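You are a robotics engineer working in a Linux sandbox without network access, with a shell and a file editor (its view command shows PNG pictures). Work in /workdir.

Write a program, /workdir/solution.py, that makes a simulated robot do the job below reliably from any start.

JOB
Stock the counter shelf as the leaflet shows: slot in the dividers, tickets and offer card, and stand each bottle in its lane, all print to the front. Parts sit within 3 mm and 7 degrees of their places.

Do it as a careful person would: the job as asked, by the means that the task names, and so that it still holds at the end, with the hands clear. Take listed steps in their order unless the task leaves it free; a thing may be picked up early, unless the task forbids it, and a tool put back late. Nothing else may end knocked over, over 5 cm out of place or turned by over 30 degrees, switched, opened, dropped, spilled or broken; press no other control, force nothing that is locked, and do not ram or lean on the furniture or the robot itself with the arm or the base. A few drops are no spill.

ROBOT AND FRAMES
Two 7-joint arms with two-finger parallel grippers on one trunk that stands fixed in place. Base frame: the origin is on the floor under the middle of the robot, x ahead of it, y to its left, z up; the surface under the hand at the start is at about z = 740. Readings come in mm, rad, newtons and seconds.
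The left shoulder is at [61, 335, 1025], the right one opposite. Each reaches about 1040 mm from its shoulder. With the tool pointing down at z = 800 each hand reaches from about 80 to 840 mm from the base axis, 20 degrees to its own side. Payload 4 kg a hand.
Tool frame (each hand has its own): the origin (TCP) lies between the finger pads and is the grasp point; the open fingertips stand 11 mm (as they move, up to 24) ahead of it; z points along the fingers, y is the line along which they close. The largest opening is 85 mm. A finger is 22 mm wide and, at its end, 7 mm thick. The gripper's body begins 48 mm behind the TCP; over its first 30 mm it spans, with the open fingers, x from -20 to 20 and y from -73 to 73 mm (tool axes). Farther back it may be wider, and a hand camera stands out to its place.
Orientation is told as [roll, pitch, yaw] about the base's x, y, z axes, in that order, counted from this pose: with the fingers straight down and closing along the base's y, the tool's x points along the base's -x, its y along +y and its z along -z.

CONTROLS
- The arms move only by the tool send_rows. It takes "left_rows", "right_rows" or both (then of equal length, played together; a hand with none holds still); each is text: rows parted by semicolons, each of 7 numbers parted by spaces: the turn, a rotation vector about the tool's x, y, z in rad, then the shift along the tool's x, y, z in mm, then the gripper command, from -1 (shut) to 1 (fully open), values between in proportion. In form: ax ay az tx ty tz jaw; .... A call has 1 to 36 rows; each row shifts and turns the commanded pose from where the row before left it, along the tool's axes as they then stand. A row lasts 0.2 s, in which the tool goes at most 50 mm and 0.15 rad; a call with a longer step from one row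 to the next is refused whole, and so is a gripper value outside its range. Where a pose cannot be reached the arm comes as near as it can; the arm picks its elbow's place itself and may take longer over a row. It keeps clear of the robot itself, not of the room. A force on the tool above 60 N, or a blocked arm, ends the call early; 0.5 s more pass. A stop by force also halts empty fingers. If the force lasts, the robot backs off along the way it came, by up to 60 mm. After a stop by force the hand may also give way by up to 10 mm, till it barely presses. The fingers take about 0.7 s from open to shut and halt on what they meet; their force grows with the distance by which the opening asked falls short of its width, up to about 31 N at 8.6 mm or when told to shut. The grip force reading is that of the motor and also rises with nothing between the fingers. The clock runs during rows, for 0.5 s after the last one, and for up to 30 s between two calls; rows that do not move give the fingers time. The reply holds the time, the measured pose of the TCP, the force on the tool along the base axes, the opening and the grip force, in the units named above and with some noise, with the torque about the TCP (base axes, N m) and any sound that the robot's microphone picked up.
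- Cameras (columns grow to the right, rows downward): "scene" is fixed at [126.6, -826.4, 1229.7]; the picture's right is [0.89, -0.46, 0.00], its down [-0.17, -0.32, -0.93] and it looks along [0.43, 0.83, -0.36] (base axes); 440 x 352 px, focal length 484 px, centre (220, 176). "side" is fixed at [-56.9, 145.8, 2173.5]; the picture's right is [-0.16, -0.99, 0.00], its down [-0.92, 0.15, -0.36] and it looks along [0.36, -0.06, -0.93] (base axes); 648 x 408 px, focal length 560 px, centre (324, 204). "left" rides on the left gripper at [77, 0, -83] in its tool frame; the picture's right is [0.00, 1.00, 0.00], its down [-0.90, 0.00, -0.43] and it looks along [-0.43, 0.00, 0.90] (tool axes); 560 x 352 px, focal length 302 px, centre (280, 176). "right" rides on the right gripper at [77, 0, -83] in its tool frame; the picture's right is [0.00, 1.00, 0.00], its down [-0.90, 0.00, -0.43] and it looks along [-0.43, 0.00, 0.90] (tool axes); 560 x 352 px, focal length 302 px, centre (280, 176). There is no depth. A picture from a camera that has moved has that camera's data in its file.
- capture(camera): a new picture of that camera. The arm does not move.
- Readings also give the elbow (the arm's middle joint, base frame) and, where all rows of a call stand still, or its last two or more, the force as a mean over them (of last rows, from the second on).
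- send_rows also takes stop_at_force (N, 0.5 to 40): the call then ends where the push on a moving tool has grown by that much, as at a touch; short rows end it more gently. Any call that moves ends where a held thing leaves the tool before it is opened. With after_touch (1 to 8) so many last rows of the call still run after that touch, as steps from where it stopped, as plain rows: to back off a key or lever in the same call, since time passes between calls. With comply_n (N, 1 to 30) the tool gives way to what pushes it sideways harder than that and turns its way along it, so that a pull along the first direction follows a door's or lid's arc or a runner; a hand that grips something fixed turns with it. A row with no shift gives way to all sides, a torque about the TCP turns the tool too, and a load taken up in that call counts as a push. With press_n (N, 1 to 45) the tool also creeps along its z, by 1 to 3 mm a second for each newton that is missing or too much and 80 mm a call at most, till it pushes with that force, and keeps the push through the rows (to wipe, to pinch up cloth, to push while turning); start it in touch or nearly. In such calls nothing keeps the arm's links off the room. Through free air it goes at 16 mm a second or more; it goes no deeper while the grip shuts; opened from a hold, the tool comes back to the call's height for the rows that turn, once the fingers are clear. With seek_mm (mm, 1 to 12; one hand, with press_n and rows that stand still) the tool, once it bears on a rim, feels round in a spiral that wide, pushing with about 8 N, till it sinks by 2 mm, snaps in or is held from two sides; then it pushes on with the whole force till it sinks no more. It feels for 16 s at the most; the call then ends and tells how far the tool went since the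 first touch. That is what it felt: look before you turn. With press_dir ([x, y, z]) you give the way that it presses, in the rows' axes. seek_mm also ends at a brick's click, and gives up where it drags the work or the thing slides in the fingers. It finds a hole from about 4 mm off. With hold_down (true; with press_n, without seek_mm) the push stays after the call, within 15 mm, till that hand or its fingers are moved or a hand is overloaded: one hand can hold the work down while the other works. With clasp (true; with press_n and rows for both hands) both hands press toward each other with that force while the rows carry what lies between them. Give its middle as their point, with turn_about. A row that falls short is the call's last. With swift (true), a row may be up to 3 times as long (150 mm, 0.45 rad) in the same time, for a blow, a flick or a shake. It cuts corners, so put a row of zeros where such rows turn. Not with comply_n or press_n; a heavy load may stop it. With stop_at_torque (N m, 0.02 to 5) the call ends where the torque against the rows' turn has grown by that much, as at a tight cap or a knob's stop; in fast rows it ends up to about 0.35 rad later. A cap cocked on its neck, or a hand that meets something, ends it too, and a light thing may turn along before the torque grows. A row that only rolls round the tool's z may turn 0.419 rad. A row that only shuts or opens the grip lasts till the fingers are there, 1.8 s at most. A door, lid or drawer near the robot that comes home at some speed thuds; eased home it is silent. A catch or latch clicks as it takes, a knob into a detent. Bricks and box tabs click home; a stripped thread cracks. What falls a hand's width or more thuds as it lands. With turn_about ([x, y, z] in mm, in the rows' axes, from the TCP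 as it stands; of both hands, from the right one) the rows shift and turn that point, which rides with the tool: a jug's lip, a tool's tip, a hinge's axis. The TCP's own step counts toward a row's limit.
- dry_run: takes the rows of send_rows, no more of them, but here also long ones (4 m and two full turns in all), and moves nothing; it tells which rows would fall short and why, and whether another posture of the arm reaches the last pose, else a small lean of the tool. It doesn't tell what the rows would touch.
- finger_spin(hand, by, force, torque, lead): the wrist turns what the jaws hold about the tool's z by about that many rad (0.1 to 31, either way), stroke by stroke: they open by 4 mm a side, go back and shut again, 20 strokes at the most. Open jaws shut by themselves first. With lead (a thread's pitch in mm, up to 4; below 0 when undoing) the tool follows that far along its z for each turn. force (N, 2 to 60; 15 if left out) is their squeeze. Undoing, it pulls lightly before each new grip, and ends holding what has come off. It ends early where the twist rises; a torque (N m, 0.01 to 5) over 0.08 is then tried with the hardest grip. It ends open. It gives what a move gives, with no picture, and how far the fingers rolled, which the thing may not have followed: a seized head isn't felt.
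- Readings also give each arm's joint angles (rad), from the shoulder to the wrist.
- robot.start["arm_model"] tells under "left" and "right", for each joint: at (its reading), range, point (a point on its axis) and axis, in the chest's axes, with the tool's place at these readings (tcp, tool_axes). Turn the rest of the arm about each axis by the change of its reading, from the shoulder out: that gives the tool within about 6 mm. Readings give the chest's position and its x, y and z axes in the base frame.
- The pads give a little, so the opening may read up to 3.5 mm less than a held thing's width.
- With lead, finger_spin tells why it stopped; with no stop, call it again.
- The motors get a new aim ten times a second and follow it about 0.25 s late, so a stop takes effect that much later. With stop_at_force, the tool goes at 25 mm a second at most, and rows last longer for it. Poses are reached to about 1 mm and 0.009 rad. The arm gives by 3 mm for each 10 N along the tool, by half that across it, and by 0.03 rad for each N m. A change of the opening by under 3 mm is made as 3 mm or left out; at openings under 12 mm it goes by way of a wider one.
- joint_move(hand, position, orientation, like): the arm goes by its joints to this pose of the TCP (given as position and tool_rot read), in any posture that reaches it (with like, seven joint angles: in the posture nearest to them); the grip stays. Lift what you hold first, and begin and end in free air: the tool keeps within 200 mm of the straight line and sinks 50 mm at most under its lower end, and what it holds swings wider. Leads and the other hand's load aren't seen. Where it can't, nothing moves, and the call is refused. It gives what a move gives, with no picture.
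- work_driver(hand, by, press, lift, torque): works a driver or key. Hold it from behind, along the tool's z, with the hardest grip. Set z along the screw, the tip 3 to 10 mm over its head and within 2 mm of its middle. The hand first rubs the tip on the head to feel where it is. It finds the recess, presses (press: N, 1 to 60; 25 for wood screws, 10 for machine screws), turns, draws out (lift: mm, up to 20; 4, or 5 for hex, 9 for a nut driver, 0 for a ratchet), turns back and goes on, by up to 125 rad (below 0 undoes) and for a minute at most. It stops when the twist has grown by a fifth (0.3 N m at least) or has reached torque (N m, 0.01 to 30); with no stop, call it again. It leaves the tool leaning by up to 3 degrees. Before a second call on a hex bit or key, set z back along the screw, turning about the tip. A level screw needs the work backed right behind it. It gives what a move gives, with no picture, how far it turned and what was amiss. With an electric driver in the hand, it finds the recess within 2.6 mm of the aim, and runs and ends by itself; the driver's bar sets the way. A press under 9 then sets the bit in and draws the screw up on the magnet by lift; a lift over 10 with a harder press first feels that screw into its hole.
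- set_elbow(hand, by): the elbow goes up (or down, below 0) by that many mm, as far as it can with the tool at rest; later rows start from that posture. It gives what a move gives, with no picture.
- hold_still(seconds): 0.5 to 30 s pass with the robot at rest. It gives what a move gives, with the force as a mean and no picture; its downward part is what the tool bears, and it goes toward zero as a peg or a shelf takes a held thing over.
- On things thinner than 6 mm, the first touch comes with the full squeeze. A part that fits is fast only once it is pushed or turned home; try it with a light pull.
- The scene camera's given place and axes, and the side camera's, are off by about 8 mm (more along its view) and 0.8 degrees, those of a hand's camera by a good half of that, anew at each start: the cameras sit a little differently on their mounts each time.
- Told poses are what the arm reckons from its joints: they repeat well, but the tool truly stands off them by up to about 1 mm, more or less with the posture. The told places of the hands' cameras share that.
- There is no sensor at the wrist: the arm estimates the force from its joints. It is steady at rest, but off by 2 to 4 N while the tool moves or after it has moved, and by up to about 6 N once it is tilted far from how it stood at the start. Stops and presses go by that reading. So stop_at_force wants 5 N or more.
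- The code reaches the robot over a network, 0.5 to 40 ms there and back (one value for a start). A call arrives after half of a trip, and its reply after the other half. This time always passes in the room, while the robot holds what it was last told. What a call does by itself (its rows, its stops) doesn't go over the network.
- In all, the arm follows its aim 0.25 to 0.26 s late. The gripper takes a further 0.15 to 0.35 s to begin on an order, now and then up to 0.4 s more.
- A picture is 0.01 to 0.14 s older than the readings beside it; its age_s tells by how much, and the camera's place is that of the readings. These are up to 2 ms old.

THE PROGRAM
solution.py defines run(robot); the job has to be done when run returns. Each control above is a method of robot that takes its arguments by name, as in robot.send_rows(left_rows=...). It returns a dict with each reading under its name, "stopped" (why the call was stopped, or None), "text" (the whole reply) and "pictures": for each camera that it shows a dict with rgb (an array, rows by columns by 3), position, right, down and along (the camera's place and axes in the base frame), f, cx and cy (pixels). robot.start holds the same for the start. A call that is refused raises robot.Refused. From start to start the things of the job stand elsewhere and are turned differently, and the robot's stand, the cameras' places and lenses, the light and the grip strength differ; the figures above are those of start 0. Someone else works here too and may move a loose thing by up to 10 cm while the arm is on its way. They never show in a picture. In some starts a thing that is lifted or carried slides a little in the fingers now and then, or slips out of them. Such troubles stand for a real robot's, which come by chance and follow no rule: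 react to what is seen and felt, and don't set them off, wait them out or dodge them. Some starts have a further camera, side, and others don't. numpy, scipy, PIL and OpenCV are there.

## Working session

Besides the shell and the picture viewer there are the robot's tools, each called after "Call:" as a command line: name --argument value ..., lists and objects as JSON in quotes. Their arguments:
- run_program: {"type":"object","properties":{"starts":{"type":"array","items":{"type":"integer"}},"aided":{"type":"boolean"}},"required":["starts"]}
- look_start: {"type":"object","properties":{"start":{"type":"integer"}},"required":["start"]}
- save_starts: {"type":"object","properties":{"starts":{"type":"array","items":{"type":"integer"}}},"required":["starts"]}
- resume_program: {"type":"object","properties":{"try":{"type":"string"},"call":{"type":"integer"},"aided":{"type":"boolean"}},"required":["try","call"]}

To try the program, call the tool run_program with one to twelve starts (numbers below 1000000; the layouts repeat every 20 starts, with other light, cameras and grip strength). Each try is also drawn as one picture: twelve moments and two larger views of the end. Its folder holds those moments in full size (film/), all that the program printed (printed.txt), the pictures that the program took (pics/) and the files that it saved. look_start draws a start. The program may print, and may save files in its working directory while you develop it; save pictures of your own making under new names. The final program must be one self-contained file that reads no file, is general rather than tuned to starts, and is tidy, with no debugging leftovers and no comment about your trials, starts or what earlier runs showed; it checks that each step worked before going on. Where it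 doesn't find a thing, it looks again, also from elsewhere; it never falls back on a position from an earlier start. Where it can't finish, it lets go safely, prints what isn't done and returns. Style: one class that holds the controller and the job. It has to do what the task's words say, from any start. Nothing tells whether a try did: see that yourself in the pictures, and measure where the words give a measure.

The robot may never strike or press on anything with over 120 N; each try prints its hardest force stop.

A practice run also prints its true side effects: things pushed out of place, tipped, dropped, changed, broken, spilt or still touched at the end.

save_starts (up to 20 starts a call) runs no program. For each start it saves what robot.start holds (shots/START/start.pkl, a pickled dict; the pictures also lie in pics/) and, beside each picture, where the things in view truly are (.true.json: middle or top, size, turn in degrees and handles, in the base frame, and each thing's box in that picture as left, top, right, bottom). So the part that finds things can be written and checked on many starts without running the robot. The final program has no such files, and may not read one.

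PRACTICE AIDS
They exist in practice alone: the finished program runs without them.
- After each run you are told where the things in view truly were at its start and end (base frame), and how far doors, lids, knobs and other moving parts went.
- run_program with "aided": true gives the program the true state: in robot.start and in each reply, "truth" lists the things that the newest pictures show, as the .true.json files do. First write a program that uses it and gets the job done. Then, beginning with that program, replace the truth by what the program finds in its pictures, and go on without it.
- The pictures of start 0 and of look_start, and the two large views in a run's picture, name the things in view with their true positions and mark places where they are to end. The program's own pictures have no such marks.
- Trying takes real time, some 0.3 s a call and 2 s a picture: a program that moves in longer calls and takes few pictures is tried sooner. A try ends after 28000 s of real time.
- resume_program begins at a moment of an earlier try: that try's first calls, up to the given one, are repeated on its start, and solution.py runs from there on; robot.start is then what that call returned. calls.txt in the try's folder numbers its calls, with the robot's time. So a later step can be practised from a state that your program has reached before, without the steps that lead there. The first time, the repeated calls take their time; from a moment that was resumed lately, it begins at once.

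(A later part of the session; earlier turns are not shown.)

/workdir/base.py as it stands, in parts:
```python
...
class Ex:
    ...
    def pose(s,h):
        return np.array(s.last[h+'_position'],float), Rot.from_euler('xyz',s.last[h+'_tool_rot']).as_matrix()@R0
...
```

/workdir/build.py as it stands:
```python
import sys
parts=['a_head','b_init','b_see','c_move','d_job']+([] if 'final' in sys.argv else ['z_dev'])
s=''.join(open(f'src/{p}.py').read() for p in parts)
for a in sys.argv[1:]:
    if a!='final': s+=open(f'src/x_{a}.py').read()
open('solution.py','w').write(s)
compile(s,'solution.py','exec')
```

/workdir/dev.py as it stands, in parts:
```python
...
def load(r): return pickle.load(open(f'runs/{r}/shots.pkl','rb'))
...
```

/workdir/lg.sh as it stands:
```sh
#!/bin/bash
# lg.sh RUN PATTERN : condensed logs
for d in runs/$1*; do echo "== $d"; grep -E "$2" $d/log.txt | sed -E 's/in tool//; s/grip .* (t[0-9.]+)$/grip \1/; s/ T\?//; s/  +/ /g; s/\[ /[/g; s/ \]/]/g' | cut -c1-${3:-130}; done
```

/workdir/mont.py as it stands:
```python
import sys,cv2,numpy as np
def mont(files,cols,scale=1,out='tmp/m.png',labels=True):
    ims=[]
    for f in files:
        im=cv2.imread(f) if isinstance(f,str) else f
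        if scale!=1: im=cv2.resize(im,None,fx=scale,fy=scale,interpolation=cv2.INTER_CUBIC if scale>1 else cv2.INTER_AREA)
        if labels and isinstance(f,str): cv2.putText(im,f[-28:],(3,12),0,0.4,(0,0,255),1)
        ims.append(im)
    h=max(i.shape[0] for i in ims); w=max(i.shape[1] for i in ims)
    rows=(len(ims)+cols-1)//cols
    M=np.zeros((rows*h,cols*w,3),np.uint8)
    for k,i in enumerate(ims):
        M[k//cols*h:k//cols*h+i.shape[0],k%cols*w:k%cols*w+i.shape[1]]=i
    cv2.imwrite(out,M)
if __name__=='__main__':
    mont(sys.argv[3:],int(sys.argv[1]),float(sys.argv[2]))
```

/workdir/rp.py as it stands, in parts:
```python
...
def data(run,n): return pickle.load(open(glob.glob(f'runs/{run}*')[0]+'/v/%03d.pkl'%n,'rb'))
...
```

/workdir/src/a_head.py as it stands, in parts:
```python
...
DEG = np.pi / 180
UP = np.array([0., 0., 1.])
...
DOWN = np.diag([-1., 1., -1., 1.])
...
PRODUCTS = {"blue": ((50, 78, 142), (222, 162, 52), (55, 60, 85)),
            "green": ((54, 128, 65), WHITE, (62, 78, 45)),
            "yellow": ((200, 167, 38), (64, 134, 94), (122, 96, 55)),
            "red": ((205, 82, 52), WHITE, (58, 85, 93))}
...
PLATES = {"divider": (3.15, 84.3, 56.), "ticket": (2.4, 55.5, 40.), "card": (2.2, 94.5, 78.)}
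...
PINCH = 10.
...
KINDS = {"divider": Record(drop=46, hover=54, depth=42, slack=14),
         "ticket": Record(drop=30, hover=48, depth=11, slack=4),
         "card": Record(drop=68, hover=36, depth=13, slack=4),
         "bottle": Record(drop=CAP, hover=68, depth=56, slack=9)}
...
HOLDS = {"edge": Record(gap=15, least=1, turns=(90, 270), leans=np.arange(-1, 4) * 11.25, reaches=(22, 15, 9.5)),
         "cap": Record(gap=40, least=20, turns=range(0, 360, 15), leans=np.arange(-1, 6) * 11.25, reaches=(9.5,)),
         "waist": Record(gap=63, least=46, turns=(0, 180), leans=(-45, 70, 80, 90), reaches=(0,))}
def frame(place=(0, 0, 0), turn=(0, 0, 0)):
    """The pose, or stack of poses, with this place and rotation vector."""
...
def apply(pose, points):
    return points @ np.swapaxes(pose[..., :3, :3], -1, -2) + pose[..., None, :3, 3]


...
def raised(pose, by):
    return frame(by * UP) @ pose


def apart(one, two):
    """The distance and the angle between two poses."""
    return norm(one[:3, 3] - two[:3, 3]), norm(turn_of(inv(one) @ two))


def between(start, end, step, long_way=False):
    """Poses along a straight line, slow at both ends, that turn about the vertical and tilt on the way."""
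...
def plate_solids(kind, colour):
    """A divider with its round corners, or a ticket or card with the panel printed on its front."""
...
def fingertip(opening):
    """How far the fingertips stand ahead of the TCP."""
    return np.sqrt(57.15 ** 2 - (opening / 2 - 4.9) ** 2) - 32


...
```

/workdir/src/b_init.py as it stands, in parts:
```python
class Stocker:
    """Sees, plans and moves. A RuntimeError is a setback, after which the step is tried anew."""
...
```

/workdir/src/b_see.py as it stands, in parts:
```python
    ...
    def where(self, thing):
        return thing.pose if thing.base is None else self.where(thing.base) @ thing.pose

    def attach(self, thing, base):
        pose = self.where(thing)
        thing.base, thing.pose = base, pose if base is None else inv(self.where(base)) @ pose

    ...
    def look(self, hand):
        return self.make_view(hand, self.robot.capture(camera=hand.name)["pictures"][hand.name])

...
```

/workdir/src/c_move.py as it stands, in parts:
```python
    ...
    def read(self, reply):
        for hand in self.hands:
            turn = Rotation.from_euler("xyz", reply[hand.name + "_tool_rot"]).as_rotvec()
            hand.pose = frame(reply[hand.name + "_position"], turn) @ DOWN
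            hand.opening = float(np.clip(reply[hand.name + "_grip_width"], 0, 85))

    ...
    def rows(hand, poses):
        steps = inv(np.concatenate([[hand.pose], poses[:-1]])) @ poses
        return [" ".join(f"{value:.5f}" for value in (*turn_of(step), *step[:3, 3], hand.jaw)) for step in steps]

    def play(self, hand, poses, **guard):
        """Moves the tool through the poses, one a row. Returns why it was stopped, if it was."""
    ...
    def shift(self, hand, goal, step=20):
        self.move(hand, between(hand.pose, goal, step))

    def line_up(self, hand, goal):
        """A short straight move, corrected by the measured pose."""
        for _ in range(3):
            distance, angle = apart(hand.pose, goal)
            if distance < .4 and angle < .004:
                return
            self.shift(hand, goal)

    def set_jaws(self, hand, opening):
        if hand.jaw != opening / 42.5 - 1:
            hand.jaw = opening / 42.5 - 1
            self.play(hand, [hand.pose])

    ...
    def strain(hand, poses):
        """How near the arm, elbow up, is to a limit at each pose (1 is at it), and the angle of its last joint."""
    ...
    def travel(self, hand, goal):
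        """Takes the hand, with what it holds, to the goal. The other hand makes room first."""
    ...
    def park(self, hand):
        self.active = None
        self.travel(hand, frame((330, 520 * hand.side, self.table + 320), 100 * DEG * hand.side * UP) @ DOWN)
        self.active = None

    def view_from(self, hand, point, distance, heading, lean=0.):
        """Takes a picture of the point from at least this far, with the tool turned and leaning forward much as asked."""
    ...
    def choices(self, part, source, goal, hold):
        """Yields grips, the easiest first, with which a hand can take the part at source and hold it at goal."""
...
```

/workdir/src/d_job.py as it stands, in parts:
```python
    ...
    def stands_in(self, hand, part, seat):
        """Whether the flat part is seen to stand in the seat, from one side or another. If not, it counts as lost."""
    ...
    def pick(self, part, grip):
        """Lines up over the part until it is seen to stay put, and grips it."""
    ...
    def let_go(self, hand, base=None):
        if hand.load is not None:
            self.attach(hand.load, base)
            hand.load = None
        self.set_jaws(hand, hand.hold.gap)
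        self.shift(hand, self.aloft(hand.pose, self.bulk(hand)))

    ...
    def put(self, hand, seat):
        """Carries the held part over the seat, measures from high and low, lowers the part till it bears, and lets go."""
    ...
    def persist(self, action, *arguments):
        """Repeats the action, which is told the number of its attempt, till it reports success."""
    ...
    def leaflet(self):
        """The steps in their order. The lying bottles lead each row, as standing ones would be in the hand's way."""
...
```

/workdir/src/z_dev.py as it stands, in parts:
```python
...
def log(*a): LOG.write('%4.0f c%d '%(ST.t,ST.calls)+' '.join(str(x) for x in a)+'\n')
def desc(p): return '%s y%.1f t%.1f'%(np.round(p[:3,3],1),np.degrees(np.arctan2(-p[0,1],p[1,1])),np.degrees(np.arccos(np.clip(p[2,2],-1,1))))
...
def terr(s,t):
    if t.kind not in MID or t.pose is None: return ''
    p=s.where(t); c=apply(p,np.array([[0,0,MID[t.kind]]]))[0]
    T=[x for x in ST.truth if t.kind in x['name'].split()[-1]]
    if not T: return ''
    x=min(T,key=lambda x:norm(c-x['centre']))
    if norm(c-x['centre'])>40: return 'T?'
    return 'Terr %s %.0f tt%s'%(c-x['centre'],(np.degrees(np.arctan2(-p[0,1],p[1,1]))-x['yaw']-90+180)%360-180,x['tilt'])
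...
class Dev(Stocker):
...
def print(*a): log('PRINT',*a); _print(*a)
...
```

View /workdir/runs/017_start29/film.png

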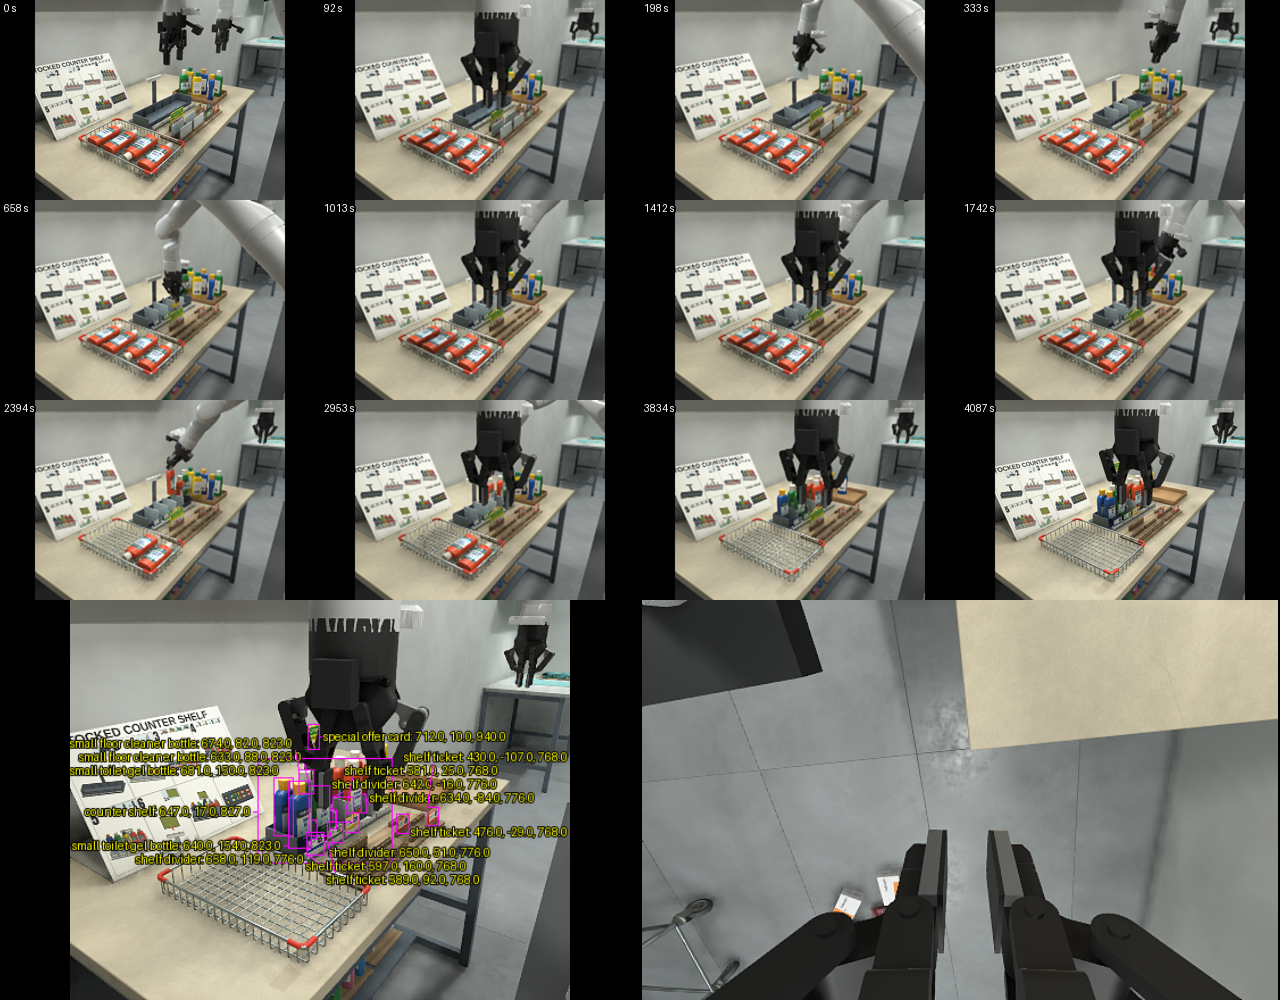

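```bash
cd /workdir
cat > src/x_exp1.py <<'E'

def work(s):
    s.active='right'; s.persist(s.survey); L,R=s.hands; by={t.name:t for t in s.things}
    for name,across in (('ticket 0','z'),('card 0','z'),('divider 3','z'),('ticket 1','y')):
      try:
        p=by[name]; th,w,h=PLATES[p.kind]; home=Record(base=p.base,pose=p.pose)
        goal=frame((730,-130,s.table+2),-np.pi/2*UP)@frame(turn=(0,.3,0))@frame(KINDS[p.kind].drop*UP)
        g=[g for g in s.choices(p,s.where(p),frame((730,-130,800),-np.pi/2*UP),HOLDS['edge']) if g.hand is R][0]
        s.pick(p,g); s.travel(R,goal@g.pose); s.attach(p,None); R.load=None; s.set_jaws(R,30); s.shift(R,raised(R.pose,120)); p.pose=None
        s.set_jaws(R,85)
        for hd in (30,100,170): s.view_from(R,(730,-160,740),250,-hd*DEG)
        x=min((x for x in ST.truth if p.kind in x['name']),key=lambda x:norm(np.array(x['centre'])-(730,-150,740))); log('TRUTH',x)
        p.base=None; p.pose=frame((*x['centre'][:2],s.table+th/2),-np.pi/2*UP)@frame(turn=(0,np.pi/2,0))@frame((h/2-PINCH)*UP)
        span=h if across=='z' else w; gap=min(span+10,85); off={'divider':22,'card':26,'ticket':18}[p.kind] if across=='z' else 0
        c=apply(p.pose,np.array([[0,off,PINCH-h/2-(0 if across=='z' else 8)]]))[0]
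        tool=frame((*c[:2],s.table+fingertip(span)),(-np.pi/2 if across=='y' else 0)*UP)@DOWN
        s.set_jaws(R,gap); s.travel(R,raised(tool,30)); s.look(R); s.line_up(R,raised(tool,8))
        s.play(R,[raised(tool,by) for by in np.arange(7,-6,-.7)],stop_at_force=6); log('TOUCH',R.pose[2,3]-tool[2,3],ST.reply['right_ft_force'])
        s.shift(R,raised(R.pose,1+fingertip(span)-fingertip(gap))); log('BACK',R.pose[2,3]-tool[2,3],ST.reply['right_ft_force'])
        s.set_jaws(R,span-4); log('PINCH',R.opening,ST.reply['right_gripper_force'],ST.reply['right_ft_force'],R.pose[2,3]-tool[2,3])
        R.hold=Record(gap=gap,least=span-3.8); s.attach(p,R); R.load=p
        s.shift(R,raised(R.pose,60),10); s.look(R); log('LIFTED',R.opening,terr(s,p))
        gB=frame((0,-np.sign(off)*10,-4),np.pi/2*UP)@DOWN@frame((8-fingertip(1))*UP)
        opts=[]
        for yaw,tip,flip,xx in product(range(0,360,15),(-45,45,-135,135),(0,np.pi),(450,550)):
            P=frame((xx,0,1000),yaw*DEG*UP)@frame(turn=(0,tip*DEG,0)); a,b=P@inv(p.pose),P@gB@frame(turn=flip*UP)
            opts.append((max(s.strain(R,a[None])[0][0],s.strain(L,b[None])[0][0])-.5*a[1,2]+.5*b[1,2],a,b))
        c,a,b=min(opts,key=lambda o:o[0]); log('MEET',c,a[:3,2],b[:3,2])
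        s.travel(R,a); s.look(R); log('SHOWN',R.opening,terr(s,p)); s.active=None; s.set_jaws(L,15); s.travel(L,b@frame(-70*UP)); s.look(L)
        s.play(L,between(L.pose,b,7),stop_at_force=8); log('NEAR',apart(L.pose,b),ST.reply['text'][:100]); s.look(L); s.look(R)
        s.set_jaws(L,0); log('TAKEN',L.opening,R.opening,ST.reply['left_ft_force']); R.load=None; s.attach(p,L); L.load=p; L.hold=HOLDS['edge']
        s.set_jaws(R,gap); s.shift(R,R.pose@frame(-70*UP)); s.look(R); log('HELD',L.opening,terr(s,p)); s.park(R); s.active='left'
        s.put(L,home); log('HOME',s.stands_in(L,p,home),terr(s,p))
      except RuntimeError as e: print('fail',name,e); L.load=R.load=None
    s.park(L); s.park(R)
Dev.work=work
E
python build.py exp1
```

```text
(no output)
```

Call:
run_program --starts '[20]' --aided true

```text
start 20: the program ran to its end; ended at 294 s after 154 calls; force stops 0; side effects: none; picture: runs/018_start20/film.png
truly, at the start (base frame, mm): counter shelf middle [577.0, 26.0, 827.0], turned 85.0 degrees; shelf divider middle [340.0, 150.0, 776.0], turned -84.0 degrees; shelf divider middle [377.0, 155.0, 776.0], turned -84.0 degrees; shelf divider middle [351.0, 49.0, 776.0], turned -84.0 degrees; shelf divider middle [388.0, 53.0, 776.0], turned -84.0 degrees; shelf ticket middle [408.0, -128.0, 768.0], turned -84.0 degrees; shelf ticket middle [362.0, -52.0, 768.0], turned -84.0 degrees; shelf ticket middle [441.0, -84.0, 768.0], turned -84.0 degrees; shelf ticket middle [370.0, -132.0, 768.0], turned -84.0 degrees; shelf ticket middle [399.0, -48.0, 768.0], turned -84.0 degrees; special offer card middle [421.0, 108.0, 787.0], turned -84.0 degrees; small toilet gel bottle middle [452.0, -243.0, 819.0], turned -64.0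 degrees; small toilet gel bottle middle [547.0, -329.0, 819.0], turned 116.0 degrees; small floor cleaner bottle middle [463.0, -338.0, 819.0], turned -9.0 degrees; small floor cleaner bottle middle [621.0, -224.0, 819.0], turned -119.0 degrees; small dish liquid bottle middle [546.0, -216.0, 819.0], turned -130.0 degrees
truly, at the end (base frame, mm): counter shelf middle [577.0, 26.0, 827.0], turned 85.0 degrees; shelf divider middle [340.0, 150.0, 776.0], turned -84.0 degrees; shelf divider middle [377.0, 155.0, 776.0], turned -84.0 degrees; shelf divider middle [351.0, 49.0, 776.0], turned -84.0 degrees; shelf divider middle [729.0, -162.0, 743.0], turned 180.0 degrees; shelf ticket middle [408.0, -128.0, 768.0], turned -84.0 degrees; shelf ticket middle [727.0, -83.0, 741.0], turned -179.0 degrees; shelf ticket middle [442.0, -84.0, 768.0], turned -84.0 degrees; shelf ticket middle [370.0, -132.0, 768.0], turned -84.0 degrees; shelf ticket middle [730.0, -147.0, 746.0], turned -180.0 degrees; special offer card middle [730.0, -109.0, 743.0], turned -179.0 degrees; small toilet gel bottle middle [452.0, -243.0, 819.0], turned -64.0 degrees; small toilet gel bottle middle [547.0, -329.0, 819.0], turned 116.0 degrees; small floor cleaner bottle middle [463.0, -338.0, 819.0], turned -9.0 degrees; small floor cleaner bottle middle [621.0, -224.0, 819.0], turned -119.0 degrees; small dish liquid bottle middle [546.0, -216.0, 819.0], turned -130.0 degrees
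fail ticket 0 the right hand finds no way
fail card 0 the right hand finds no way
fail divider 3 the right hand finds no way
fail ticket 1 the right hand finds no way
```

```bash
cd /workdir && ./lg.sh 018 "PICK|TRUTH|TOUCH|BACK|PINCH|LIFT|MEET|DRY|PRINT|SOUND" 260 | head -8; cat > mkstate.py <<'E'
"python mkstate.py RUN -> src/x_state.py : survey replaced by the saved state of that run"
from rp import *
run=sys.argv[1]; d=data(run,11); H={}
for n in range(11,400):
    x=data(run,n); H.setdefault(x['hand'],(x['mount'],x['gain']))
    if len(H)==2: break
open('src/x_state.py','w').write('''
def _survey(s,attempt):
    things,s.table,H=pickle.loads(%r)
    by={t.name:t for t in s.things}
    for name,kind,col,pose,base in things:
        t=by[name]; t.pose=pose; t.base=base and by[base]; t.colour=col; t.proof=.1
        if kind=='ticket': t.solids=plate_solids(kind,PRODUCTS[col][0])
    for h in s.hands: h.mount.pose,h.gain=H[h.name]
    s.park(s.hands[1]); s.active='left'
    return True
Dev.survey=_survey
'''%pickle.dumps((d['things'],d['table'],H)))
E
python mkstate.py 017_start20
```

```text
== runs/018_start20
 54 c34 PICK ticket 0 green right 0.00 [361.2 -51.7 778.] y6.1 t0.0 grip t11.2
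 135 c62 TRUTH {'name': 'shelf ticket', 'centre': [729.0, -144.0, 741.0], 'size': [56.0, 2.0, 40.0], 'yaw': -180.0, 'tilt': 90, 'foot_top_z': [740.0, 742.0]}
 137 c63 PRINT fail ticket 0 the right hand finds no way
 137 c63 PICK card 0 None right 0.00 [421.1 109. 816.3] y6.1 t0.0 grip t22.5
 185 c91 TRUTH {'name': 'special offer card', 'centre': [730.0, -109.0, 743.0], 'size': [95.0, 2.0, 78.0], 'yaw': -179.0, 'tilt': 93, 'foot_top_z': [740.0, 746.0]}
 185 c91 PRINT fail card 0 the right hand finds no way
 185 c91 PICK divider 3 None right 0.00 [388.5 53.5 794.3] y6.2 t0.0 grip t11.2
```

```bash
cd /workdir && sed -i 's/(730,-130/(732,-290/g; s/(730,-160/(730,-300/; s/(730,-150/(730,-300/' src/x_exp1.py && python build.py state exp1
```

```text
(no output)
```

Call:
run_program --starts '[20]' --aided true

```text
start 20: the program ran to its end; ended at 321 s after 175 calls; force stops 0; side effects: none; picture: runs/019_start20/film.png
truly, at the start (base frame, mm): counter shelf middle [577.0, 26.0, 827.0], turned 85.0 degrees; shelf divider middle [340.0, 150.0, 776.0], turned -84.0 degrees; shelf divider middle [377.0, 155.0, 776.0], turned -84.0 degrees; shelf divider middle [351.0, 49.0, 776.0], turned -84.0 degrees; shelf divider middle [388.0, 53.0, 776.0], turned -84.0 degrees; shelf ticket middle [408.0, -128.0, 768.0], turned -84.0 degrees; shelf ticket middle [362.0, -52.0, 768.0], turned -84.0 degrees; shelf ticket middle [441.0, -84.0, 768.0], turned -84.0 degrees; shelf ticket middle [370.0, -132.0, 768.0], turned -84.0 degrees; shelf ticket middle [399.0, -48.0, 768.0], turned -84.0 degrees; special offer card middle [421.0, 108.0, 787.0], turned -84.0 degrees; small toilet gel bottle middle [452.0, -243.0, 819.0], turned -64.0 degrees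; small toilet gel bottle middle [547.0, -329.0, 819.0], turned 116.0 degrees; small floor cleaner bottle middle [463.0, -338.0, 819.0], turned -9.0 degrees; small floor cleaner bottle middle [621.0, -224.0, 819.0], turned -119.0 degrees; small dish liquid bottle middle [546.0, -216.0, 819.0], turned -130.0 degrees
truly, at the end (base frame, mm): counter shelf middle [577.0, 26.0, 827.0], turned 85.0 degrees; shelf divider middle [340.0, 150.0, 776.0], turned -84.0 degrees; shelf divider middle [377.0, 155.0, 776.0], turned -84.0 degrees; shelf divider middle [351.0, 49.0, 776.0], turned -84.0 degrees; shelf divider middle [733.0, -298.0, 745.0], turned -179.0 degrees; shelf ticket middle [408.0, -128.0, 768.0], turned -84.0 degrees; shelf ticket middle [441.0, -84.0, 768.0], turned -84.0 degrees; shelf ticket middle [370.0, -132.0, 768.0], turned -84.0 degrees; shelf ticket middle [393.0, -51.0, 768.0], turned -84.0 degrees; special offer card middle [733.0, -323.0, 743.0], turned 180.0 degrees; small toilet gel bottle middle [452.0, -243.0, 819.0], turned -64.0 degrees; small toilet gel bottle middle [547.0, -329.0, 819.0], turned 116.0 degrees; small floor cleaner bottle middle [463.0, -338.0, 819.0], turned -9.0 degrees; small floor cleaner bottle middle [621.0, -224.0, 819.0], turned -119.0 degrees; small dish liquid bottle middle [546.0, -216.0, 819.0], turned -130.0 degrees; small dish liquid bottle middle [632.0, -319.0, 819.0], turned -164.0 degrees
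fail ticket 0 the right hand finds no way
fail card 0 the right hand finds no way
fail divider 3 the right hand finds no way
```

```bash
cd /workdir && ./lg.sh 019 "^ *[0-9]+ c[0-9]+ +([A-Z]{3}|stopped)|Error" 170
```

```text
== runs/019_start20
 6 c2 PICK ticket 0 green right 0.10 [361.1 -51.7 777.9] y6.1 t0.0 grip t11.2
 60 c32 TRUTH {'name': 'shelf ticket', 'centre': [732.0, -302.0, 741.0], 'size': [56.0, 2.0, 40.0], 'yaw': -180.0, 'tilt': 90, 'foot_top_z': [740.0, 742.0]}
 61 c33 PRINT fail ticket 0 the right hand finds no way
 61 c33 PICK card 0 None right 0.10 [421. 108.7 816.2] y6.1 t0.0 grip t11.2
 107 c58 TRUTH {'name': 'special offer card', 'centre': [733.0, -323.0, 743.0], 'size': [95.0, 2.0, 78.0], 'yaw': 179.0, 'tilt': 93, 'foot_top_z': [740.0, 746.0]}
 107 c58 PRINT fail card 0 the right hand finds no way
 107 c58 PICK divider 3 None right 0.10 [388.4 54. 794.2] y6.2 t0.0 grip t11.2
 157 c86 TRUTH {'name': 'shelf divider', 'centre': [732.0, -298.0, 745.0], 'size': [84.0, 3.0, 56.0], 'yaw': -179.0, 'tilt': 90, 'foot_top_z': [744.0, 747.0]}
 158 c87 PRINT fail divider 3 the right hand finds no way
 158 c87 PICK ticket 1 red right 0.10 [399.3 -47.6 778.3] y6.1 t0.0 grip t11.2
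 207 c115 TRUTH {'name': 'shelf ticket', 'centre': [732.0, -302.0, 741.0], 'size': [56.0, 2.0, 40.0], 'yaw': -180.0, 'tilt': 90, 'foot_top_z': [740.0, 742.0]}
 222 c123 stopped: stopped in row 19 (right hand): the force on the tool changed by as much as [85.1, 57.1] [[733.0, -293.1, 766.3]]
 222 c123 TOUCH 5.63140207349295 [-0.3, 0.2, 4.7]
 223 c124 BACK 5.831402073492995 [1.1, 0.1, 1.7]
 224 c125 PINCH 56.0 17.9 [1.1, 0.1, 1.7] 5.931402073493018
 227 c127 LIFTED 56.0 Terr [-0.5 3.2 -6.1] 0 tt90
 227 c127 MEET -0.7071067811865475 [0. 0.7 -0.7] [-0. -0.7 -0.7]
 238 c131 SHOWN 56.0 Terr [0. 2.5 -5.9] 0 tt45
 248 c136 NEAR (np.float64(0.40991245830387757), np.float64(0.003933578212986645)) t: 248.4
 250 c139 TAKEN 2.0 56.0 [0.7, -1.8, 7.2]
 253 c142 HELD 2.0 Terr [-0.7 3. -6.5] 0 tt45
 286 c158 stopped: stopped in row 12 (left hand): the force on the tool changed by as much as [2.0, 65.5] [[393.9, -51.2, 788.7]]
 286 c158 LOWER -3.0 Terr [6.2 2.3 -2.9] 0 tt0
 314 c170 HOME False 
 321 c175 FINAL d? d? d? d? t? t? t? t? t? b? b? b? b? b? b? b? b? b? b? c?
 321 c175 END real 584
```

```bash
cd /workdir && ls runs/015_start23/v | wc -l; grep -n "look#" runs/015_start23/log.txt | tail -3 | cut -c1-90; python - <<'E'
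from rp import *
import os
print(cv2.__version__,hasattr(cv2,'createLineSegmentDetector'))
n=len(os.listdir('runs/015_start23/v'))
for k in range(n,10,-1):
    d=data('015_start23',k)
    if abs(d['tool'][1,3])<130 and d['tool'][2,3]>940: break
print(k,[(x['centre'],x['yaw'],x['tilt']) for x in d['truth'] if 'divider' in x['name']])
mont([data(r,i)['rgb'][:,:,::-1] for r,i in (('015_start23',k),('018',21),('017_start24',37),('019',6))],2,1,'tmp/m.png')
E
```

```text
189
825:1717 c749  look#187 right [305.   89.4 855.8] y-85.9 t11.4 w 14.7 q567 [0.5 1.2 0.2] m
827:1721 c752  look#188 right [ 303.2   32.6 1018.7] y-59.9 t0.3 w 14.7 q567 [0.4 1.3 0.8]
828:1727 c755  look#189 right [ 443.   -25.9 1019.2] y-165.0 t0.3 w 14.7 q567 [ 0.2  1.3 -
4.12.0 True
189 [([334.0, 83.0, 761.0], -86.0, 66), ([497.0, 65.0, 776.0], 13.0, 0), ([509.0, 21.0, 771.0], -138.0, 79), ([505.0, 21.0, 749.0], -76.0, 90)]
```

View /workdir/tmp/m.png

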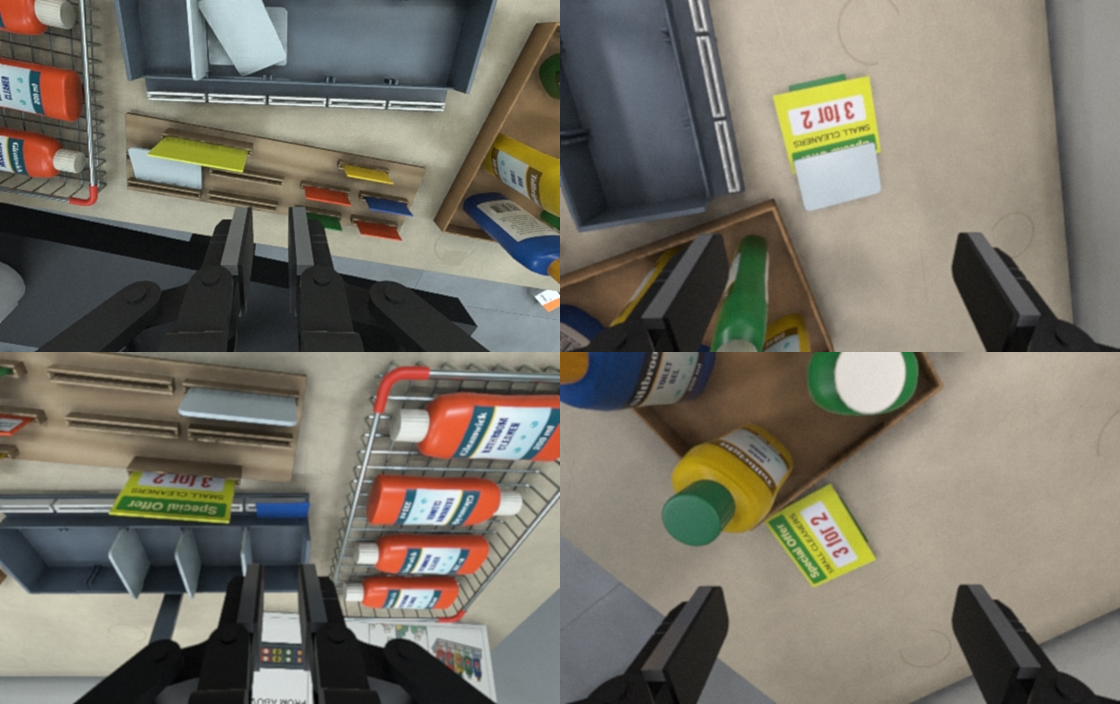

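```bash
cd /workdir && cat > src/x_drop.py <<'E'

DR=Record(arm=False,rng=np.random.default_rng(int(time.time())))
_move=Dev.move; _pick=Dev.pick; _adv=Dev.advance
def pick(s,part,grip):
    _pick(s,part,grip); DR.arm=DR.rng.random()<{'divider':.55,'ticket':.7,'card':1,'bottle':.3}[part.kind]
def move(s,hand,poses):
    if not (DR.arm and hand.load and len(poses)>12): return _move(s,hand,poses)
    DR.arm=False; k=DR.rng.integers(2,min(len(poses),32)); poses=np.array([*poses,*[poses[-1]]*4])[:k+4]; a=s.rows(hand,poses); hand.jaw=hand.hold.gap/42.5-1
    s.read(s.robot.send_rows(**{hand.name+'_rows':';'.join(a[:k]+s.rows(hand,poses)[k:])})); log('DROP',hand.load.name,k,desc(poses[k+1]))
    s.attach(hand.load,None); hand.load=None; raise RuntimeError('dropped')
Dev.pick=pick; Dev.move=move
E
cat > src/x_collect.py <<'E'

def retrieve(s,hand,part,seats):
    point=s.where(part)[:2,3]; s.let_go(hand); part.base=part.pose=None; s.set_jaws(hand,85); h=s.rng.uniform(10,50)
    for more in (0,75,150): s.view_from(hand,(*point,s.table),330,(h+more)*DEG*hand.side)
    log('SAMPLE',part.name,ST.n-2,point.round(),[(x['centre'],x['yaw'],x['tilt']) for x in ST.truth if part.kind in x['name'] and x['tilt']>3]); DR.skip=True
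def advance(s,step,attempt):
    DR.skip=False; r=_adv(s,step,attempt); return r or DR.skip
Dev.retrieve=retrieve; Dev.advance=advance; Dev.review=lambda *a:True
E
cat > src/x_plates.py <<'E'

Dev.leaflet=lambda e:[s for s in Stocker.leaflet(e) if s.kind!='bottle']
E
python build.py drop collect plates
```

```text
(no output)
```

Call:
run_program --starts '[30,31,32,33,34]' --aided true

```text
start 30: the program ran to its end; ended at 523 s after 310 calls; force stops 0; side effects: none; picture: runs/020_start30/film.png
truly, at the start (base frame, mm): counter shelf middle [506.0, 52.0, 827.0], turned -84.0 degrees; shelf divider middle [287.0, 143.0, 776.0], turned -81.0 degrees; shelf divider middle [324.0, 149.0, 776.0], turned -81.0 degrees; shelf divider middle [302.0, 42.0, 776.0], turned -81.0 degrees; shelf divider middle [340.0, 48.0, 776.0], turned -81.0 degrees; shelf ticket middle [368.0, -132.0, 768.0], turned -81.0 degrees; shelf ticket middle [318.0, -58.0, 768.0], turned -81.0 degrees; shelf ticket middle [399.0, -86.0, 768.0], turned -81.0 degrees; shelf ticket middle [330.0, -137.0, 768.0], turned -81.0 degrees; shelf ticket middle [356.0, -53.0, 768.0], turned -81.0 degrees; special offer card middle [370.0, 104.0, 787.0], turned -81.0 degrees; small toilet gel bottle middle [419.0, -270.0, 819.0], turned -59.0 degrees; small toilet gel bottle middle [521.0, -348.0, 819.0], turned 121.0 degrees; small floor cleaner bottle middle [432.0, -350.0, 819.0], turned -26.0 degrees; small floor cleaner bottle middle [586.0, -237.0, 819.0], turned -114.0 degrees; small dish liquid bottle middle [503.0, -253.0, 819.0], turned 51.0 degrees
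truly, at the end (base frame, mm): counter shelf middle [506.0, 52.0, 827.0], turned -84.0 degrees; shelf divider middle [506.0, -27.0, 749.0], turned -85.0 degrees; shelf divider middle [264.0, 134.0, 755.0], turned 8.0 degrees; shelf divider middle [509.0, 18.0, 776.0], turned 5.0 degrees; shelf divider middle [502.0, 86.0, 776.0], turned 6.0 degrees; shelf ticket middle [417.0, 32.0, 745.0], turned -84.0 degrees; shelf ticket middle [412.0, 33.0, 755.0], turned 83.0 degrees; shelf ticket middle [438.0, 46.0, 768.0], turned -84.0 degrees; shelf ticket middle [384.0, -118.0, 757.0], turned -81.0 degrees; shelf ticket middle [358.0, -51.0, 768.0], turned -81.0 degrees; special offer card middle [438.0, 69.0, 783.0], turned -84.0 degrees; small toilet gel bottle middle [419.0, -270.0, 819.0], turned -59.0 degrees; small toilet gel bottle middle [521.0, -348.0, 819.0], turned 121.0 degrees; small floor cleaner bottle middle [432.0, -350.0, 819.0], turned -26.0 degrees; small floor cleaner bottle middle [586.0, -237.0, 819.0], turned -114.0 degrees; small dish liquid bottle middle [503.0, -253.0, 819.0], turned 51.0 degrees
Setback: dropped
Setback: dropped
Setback: dropped
Setback: dropped
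Setback: dropped
Setback: the ticket 2 is not as it was
Setback: dropped
Setback: dropped

start 31: the program ran to its end; ended at 289 s after 241 calls; force stops 0; side effects: none; picture: runs/020_start31/film.png
truly, at the start (base frame, mm): counter shelf middle [503.0, 23.0, 827.0], turned -87.0 degrees; shelf divider middle [306.0, 137.0, 776.0], turned -87.0 degrees; shelf divider middle [344.0, 138.0, 776.0], turned -87.0 degrees; shelf divider middle [311.0, 35.0, 776.0], turned -87.0 degrees; shelf divider middle [349.0, 37.0, 776.0], turned -87.0 degrees; shelf ticket middle [358.0, -145.0, 768.0], turned -87.0 degrees; shelf ticket middle [316.0, -67.0, 768.0], turned -87.0 degrees; shelf ticket middle [394.0, -104.0, 768.0], turned -87.0 degrees; shelf ticket middle [320.0, -147.0, 768.0], turned -87.0 degrees; shelf ticket middle [354.0, -65.0, 768.0], turned -87.0 degrees; special offer card middle [385.0, 89.0, 787.0], turned -87.0 degrees; small toilet gel bottle middle [414.0, -263.0, 819.0], turned -65.0 degrees; small toilet gel bottle middle [507.0, -351.0, 819.0], turned 115.0 degrees; small floor cleaner bottle middle [413.0, -369.0, 819.0], turned 11.0 degrees; small floor cleaner bottle middle [584.0, -249.0, 819.0], turned -120.0 degrees; small dish liquid bottle middle [499.0, -256.0, 819.0], turned 45.0 degrees
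truly, at the end (base frame, mm): counter shelf middle [503.0, 23.0, 827.0], turned -87.0 degrees; shelf divider middle [306.0, 137.0, 776.0], turned -87.0 degrees; shelf divider middle [344.0, 138.0, 776.0], turned -87.0 degrees; shelf divider middle [311.0, 35.0, 776.0], turned -87.0 degrees; shelf divider middle [349.0, 37.0, 776.0], turned -87.0 degrees; shelf ticket middle [358.0, -145.0, 768.0], turned -87.0 degrees; shelf ticket middle [316.0, -67.0, 768.0], turned -87.0 degrees; shelf ticket middle [394.0, -104.0, 768.0], turned -87.0 degrees; shelf ticket middle [320.0, -147.0, 768.0], turned -87.0 degrees; shelf ticket middle [354.0, -65.0, 768.0], turned -87.0 degrees; special offer card middle [385.0, 89.0, 787.0], turned -87.0 degrees; small toilet gel bottle middle [414.0, -263.0, 819.0], turned -65.0 degrees; small toilet gel bottle middle [507.0, -351.0, 819.0], turned 115.0 degrees; small floor cleaner bottle middle [413.0, -369.0, 819.0], turned 11.0 degrees; small floor cleaner bottle middle [584.0, -249.0, 819.0], turned -120.0 degrees; small dish liquid bottle middle [499.0, -256.0, 819.0], turned 45.0 degrees
Setback: the left hand finds no way
Setback: the right hand finds no way
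Setback: the right hand finds no way
Setback: the right hand finds no way
Setback: the right hand finds no way
Setback: the right hand finds no way
Setback: the left hand finds no way
Setback: the right hand finds no way
Setback: the left hand finds no way
Setback: the right hand finds no way
Stopped, as too many setbacks. Not done: divider, divider, divider, divider, blue ticket, green ticket, yellow ticket, red ticket, red ticket, card.
 recent call last):
  File "solution.py", line 1237, in run
    try: s=Dev(Wrap(robot)); s.work(); final(s)
                                       ~~~~~^^^
  File "solution.py", line 1228, in final
    P=frame((*sh[0]['centre'][:2],740),yaw_of(s.shelf.pose)*UP); o=[]
                                       ~~~~~~^^^^^^^^^^^^^^
  File "solution.py", line 82, in yaw_of
    return np.arctan2(-pose[0, 1], pose[1, 1])
                       ~~~~^^^^^^
TypeError: 'NoneType' object is not subscriptable

start 32: the program ran to its end; ended at 292 s after 241 calls; force stops 0; side effects: none; picture: runs/020_start32/film.png
truly, at the start (base frame, mm): counter shelf middle [576.0, -70.0, 827.0], turned -88.0 degrees; shelf divider middle [385.0, 119.0, 776.0], turned -96.0 degrees; shelf divider middle [423.0, 115.0, 776.0], turned -96.0 degrees; shelf divider middle [374.0, 18.0, 776.0], turned -96.0 degrees; shelf divider middle [412.0, 14.0, 776.0], turned -96.0 degrees; shelf ticket middle [393.0, -167.0, 768.0], turned -96.0 degrees; shelf ticket middle [364.0, -84.0, 768.0], turned -96.0 degrees; shelf ticket middle [435.0, -132.0, 768.0], turned -96.0 degrees; shelf ticket middle [355.0, -163.0, 768.0], turned -96.0 degrees; shelf ticket middle [401.0, -88.0, 768.0], turned -96.0 degrees; special offer card middle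 [455.0, 60.0, 787.0], turned -96.0 degrees; small toilet gel bottle middle [424.0, -311.0, 819.0], turned -73.0 degrees; small toilet gel bottle middle [504.0, -411.0, 819.0], turned 107.0 degrees; small floor cleaner bottle middle [419.0, -407.0, 819.0], turned -18.0 degrees; small floor cleaner bottle middle [589.0, -329.0, 819.0], turned 56.0 degrees; small dish liquid bottle middle [509.0, -315.0, 819.0], turned 37.0 degrees
truly, at the end (base frame, mm): counter shelf middle [576.0, -70.0, 827.0], turned -88.0 degrees; shelf divider middle [385.0, 119.0, 776.0], turned -96.0 degrees; shelf divider middle [423.0, 115.0, 776.0], turned -96.0 degrees; shelf divider middle [374.0, 18.0, 776.0], turned -96.0 degrees; shelf divider middle [412.0, 14.0, 776.0], turned -96.0 degrees; shelf ticket middle [393.0, -167.0, 768.0], turned -96.0 degrees; shelf ticket middle [364.0, -84.0, 768.0], turned -96.0 degrees; shelf ticket middle [435.0, -132.0, 768.0], turned -96.0 degrees; shelf ticket middle [355.0, -163.0, 768.0], turned -96.0 degrees; shelf ticket middle [401.0, -88.0, 768.0], turned -96.0 degrees; special offer card middle [455.0, 60.0, 787.0], turned -96.0 degrees; small toilet gel bottle middle [424.0, -311.0, 819.0], turned -73.0 degrees; small toilet gel bottle middle [504.0, -411.0, 819.0], turned 107.0 degrees; small floor cleaner bottle middle [419.0, -407.0, 819.0], turned -18.0 degrees; small floor cleaner bottle middle [589.0, -329.0, 819.0], turned 56.0 degrees; small dish liquid bottle middle [509.0, -315.0, 819.0], turned 37.0 degrees
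Setback: the left hand finds no way
Setback: the right hand finds no way
Setback: the right hand finds no way
Setback: the right hand finds no way
Setback: the right hand finds no way
Setback: the right hand finds no way
Setback: the left hand finds no way
Setback: the right hand finds no way
Setback: the left hand finds no way
Setback: the right hand finds no way
Stopped, as too many setbacks. Not done: divider, divider, divider, divider, blue ticket, green ticket, yellow ticket, red ticket, red ticket, card.
 recent call last):
  File "solution.py", line 1237, in run
    try: s=Dev(Wrap(robot)); s.work(); final(s)
                                       ~~~~~^^^
  File "solution.py", line 1228, in final
    P=frame((*sh[0]['centre'][:2],740),yaw_of(s.shelf.pose)*UP); o=[]
                                       ~~~~~~^^^^^^^^^^^^^^
  File "solution.py", line 82, in yaw_of
    return np.arctan2(-pose[0, 1], pose[1, 1])
                       ~~~~^^^^^^
TypeError: 'NoneType' object is not subscriptable

start 33: the program ran to its end; ended at 534 s after 324 calls; force stops 0; side effects: none; picture: runs/020_start33/film.png
truly, at the start (base frame, mm): counter shelf middle [519.0, -15.0, 827.0], turned -101.0 degrees; shelf divider middle [343.0, 156.0, 776.0], turned -97.0 degrees; shelf divider middle [380.0, 152.0, 776.0], turned -97.0 degrees; shelf divider middle [331.0, 55.0, 776.0], turned -97.0 degrees; shelf divider middle [368.0, 51.0, 776.0], turned -97.0 degrees; shelf ticket middle [347.0, -130.0, 768.0], turned -97.0 degrees; shelf ticket middle [319.0, -46.0, 768.0], turned -97.0 degrees; shelf ticket middle [390.0, -95.0, 768.0], turned -97.0 degrees; shelf ticket middle [310.0, -126.0, 768.0], turned -97.0 degrees; shelf ticket middle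 [357.0, -51.0, 768.0], turned -97.0 degrees; special offer card middle [412.0, 97.0, 787.0], turned -97.0 degrees; small toilet gel bottle middle [381.0, -271.0, 819.0], turned -72.0 degrees; small toilet gel bottle middle [461.0, -357.0, 819.0], turned -81.0 degrees; small floor cleaner bottle middle [380.0, -382.0, 819.0], turned -29.0 degrees; small floor cleaner bottle middle [551.0, -277.0, 819.0], turned -127.0 degrees; small dish liquid bottle middle [466.0, -274.0, 819.0], turned 38.0 degrees
truly, at the end (base frame, mm): counter shelf middle [519.0, -15.0, 827.0], turned -101.0 degrees; shelf divider middle [396.0, -35.0, 757.0], turned 100.0 degrees; shelf divider middle [539.0, 85.0, 776.0], turned -11.0 degrees; shelf divider middle [514.0, -49.0, 776.0], turned -11.0 degrees; shelf divider middle [526.0, 18.0, 776.0], turned -10.0 degrees; shelf ticket middle [480.0, 130.0, 768.0], turned -101.0 degrees; shelf ticket middle [336.0, -31.0, 757.0], turned -97.0 degrees; shelf ticket middle [414.0, -94.0, 762.0], turned 65.0 degrees; shelf ticket middle [333.0, -130.0, 757.0], turned -97.0 degrees; shelf ticket middle [357.0, -51.0, 768.0], turned -97.0 degrees; special offer card middle [557.0, 35.0, 805.0], turned -82.0 degrees; small toilet gel bottle middle [381.0, -271.0, 819.0], turned -72.0 degrees; small toilet gel bottle middle [461.0, -357.0, 819.0], turned -81.0 degrees; small floor cleaner bottle middle [380.0, -382.0, 819.0], turned -29.0 degrees; small floor cleaner bottle middle [551.0, -277.0, 819.0], turned -127.0 degrees; small dish liquid bottle middle [466.0, -274.0, 819.0], turned 38.0 degrees
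Setback: dropped
Setback: dropped
Setback: dropped
Setback: dropped
Setback: dropped
Setback: dropped

start 34: the program ran to its end; ended at 509 s after 307 calls; force stops 0; side effects: none; picture: runs/020_start34/film.png
truly, at the start (base frame, mm): counter shelf middle [557.0, 57.0, 827.0], turned -80.0 degrees; shelf divider middle [332.0, 202.0, 776.0], turned -89.0 degrees; shelf divider middle [370.0, 203.0, 776.0], turned -89.0 degrees; shelf divider middle [334.0, 100.0, 776.0], turned -89.0 degrees; shelf divider middle [372.0, 101.0, 776.0], turned -89.0 degrees; shelf ticket middle [376.0, -81.0, 768.0], turned -89.0 degrees; shelf ticket middle [337.0, -2.0, 768.0], turned -89.0 degrees; shelf ticket middle [413.0, -41.0, 768.0], turned -89.0 degrees; shelf ticket middle [338.0, -82.0, 768.0], turned -89.0 degrees; shelf ticket middle [375.0, -1.0, 768.0], turned -89.0 degrees; special offer card middle [409.0, 152.0, 787.0], turned -89.0 degrees; small toilet gel bottle middle [428.0, -210.0, 819.0], turned 79.0 degrees; small toilet gel bottle middle [517.0, -311.0, 819.0], turned 116.0 degrees; small floor cleaner bottle middle [432.0, -300.0, 819.0], turned 156.0 degrees; small floor cleaner bottle middle [592.0, -207.0, 819.0], turned -119.0 degrees; small dish liquid bottle middle [507.0, -215.0, 819.0], turned 46.0 degrees
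truly, at the end (base frame, mm): counter shelf middle [557.0, 57.0, 827.0], turned -80.0 degrees; shelf divider middle [354.0, 181.0, 776.0], turned -80.0 degrees; shelf divider middle [538.0, 157.0, 776.0], turned 10.0 degrees; shelf divider middle [564.0, 23.0, 776.0], turned 10.0 degrees; shelf divider middle [550.0, 90.0, 776.0], turned 10.0 degrees; shelf ticket middle [363.0, -72.0, 761.0], turned -89.0 degrees; shelf ticket middle [337.0, -1.0, 768.0], turned -89.0 degrees; shelf ticket middle [443.0, -26.0, 745.0], turned -91.0 degrees; shelf ticket middle [339.0, -70.0, 775.0], turned -89.0 degrees; shelf ticket middle [376.0, -3.0, 768.0], turned -88.0 degrees; special offer card middle [409.0, 152.0, 787.0], turned -89.0 degrees; small toilet gel bottle middle [428.0, -210.0, 819.0], turned 79.0 degrees; small toilet gel bottle middle [517.0, -311.0, 819.0], turned 116.0 degrees; small floor cleaner bottle middle [432.0, -300.0, 819.0], turned 156.0 degrees; small floor cleaner bottle middle [592.0, -207.0, 819.0], turned -119.0 degrees; small dish liquid bottle middle [507.0, -215.0, 819.0], turned 46.0 degrees
Setback: dropped
Setback: dropped
Setback: dropped
Setback: dropped
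Setback: dropped
Setback: dropped
Setback: dropped
```

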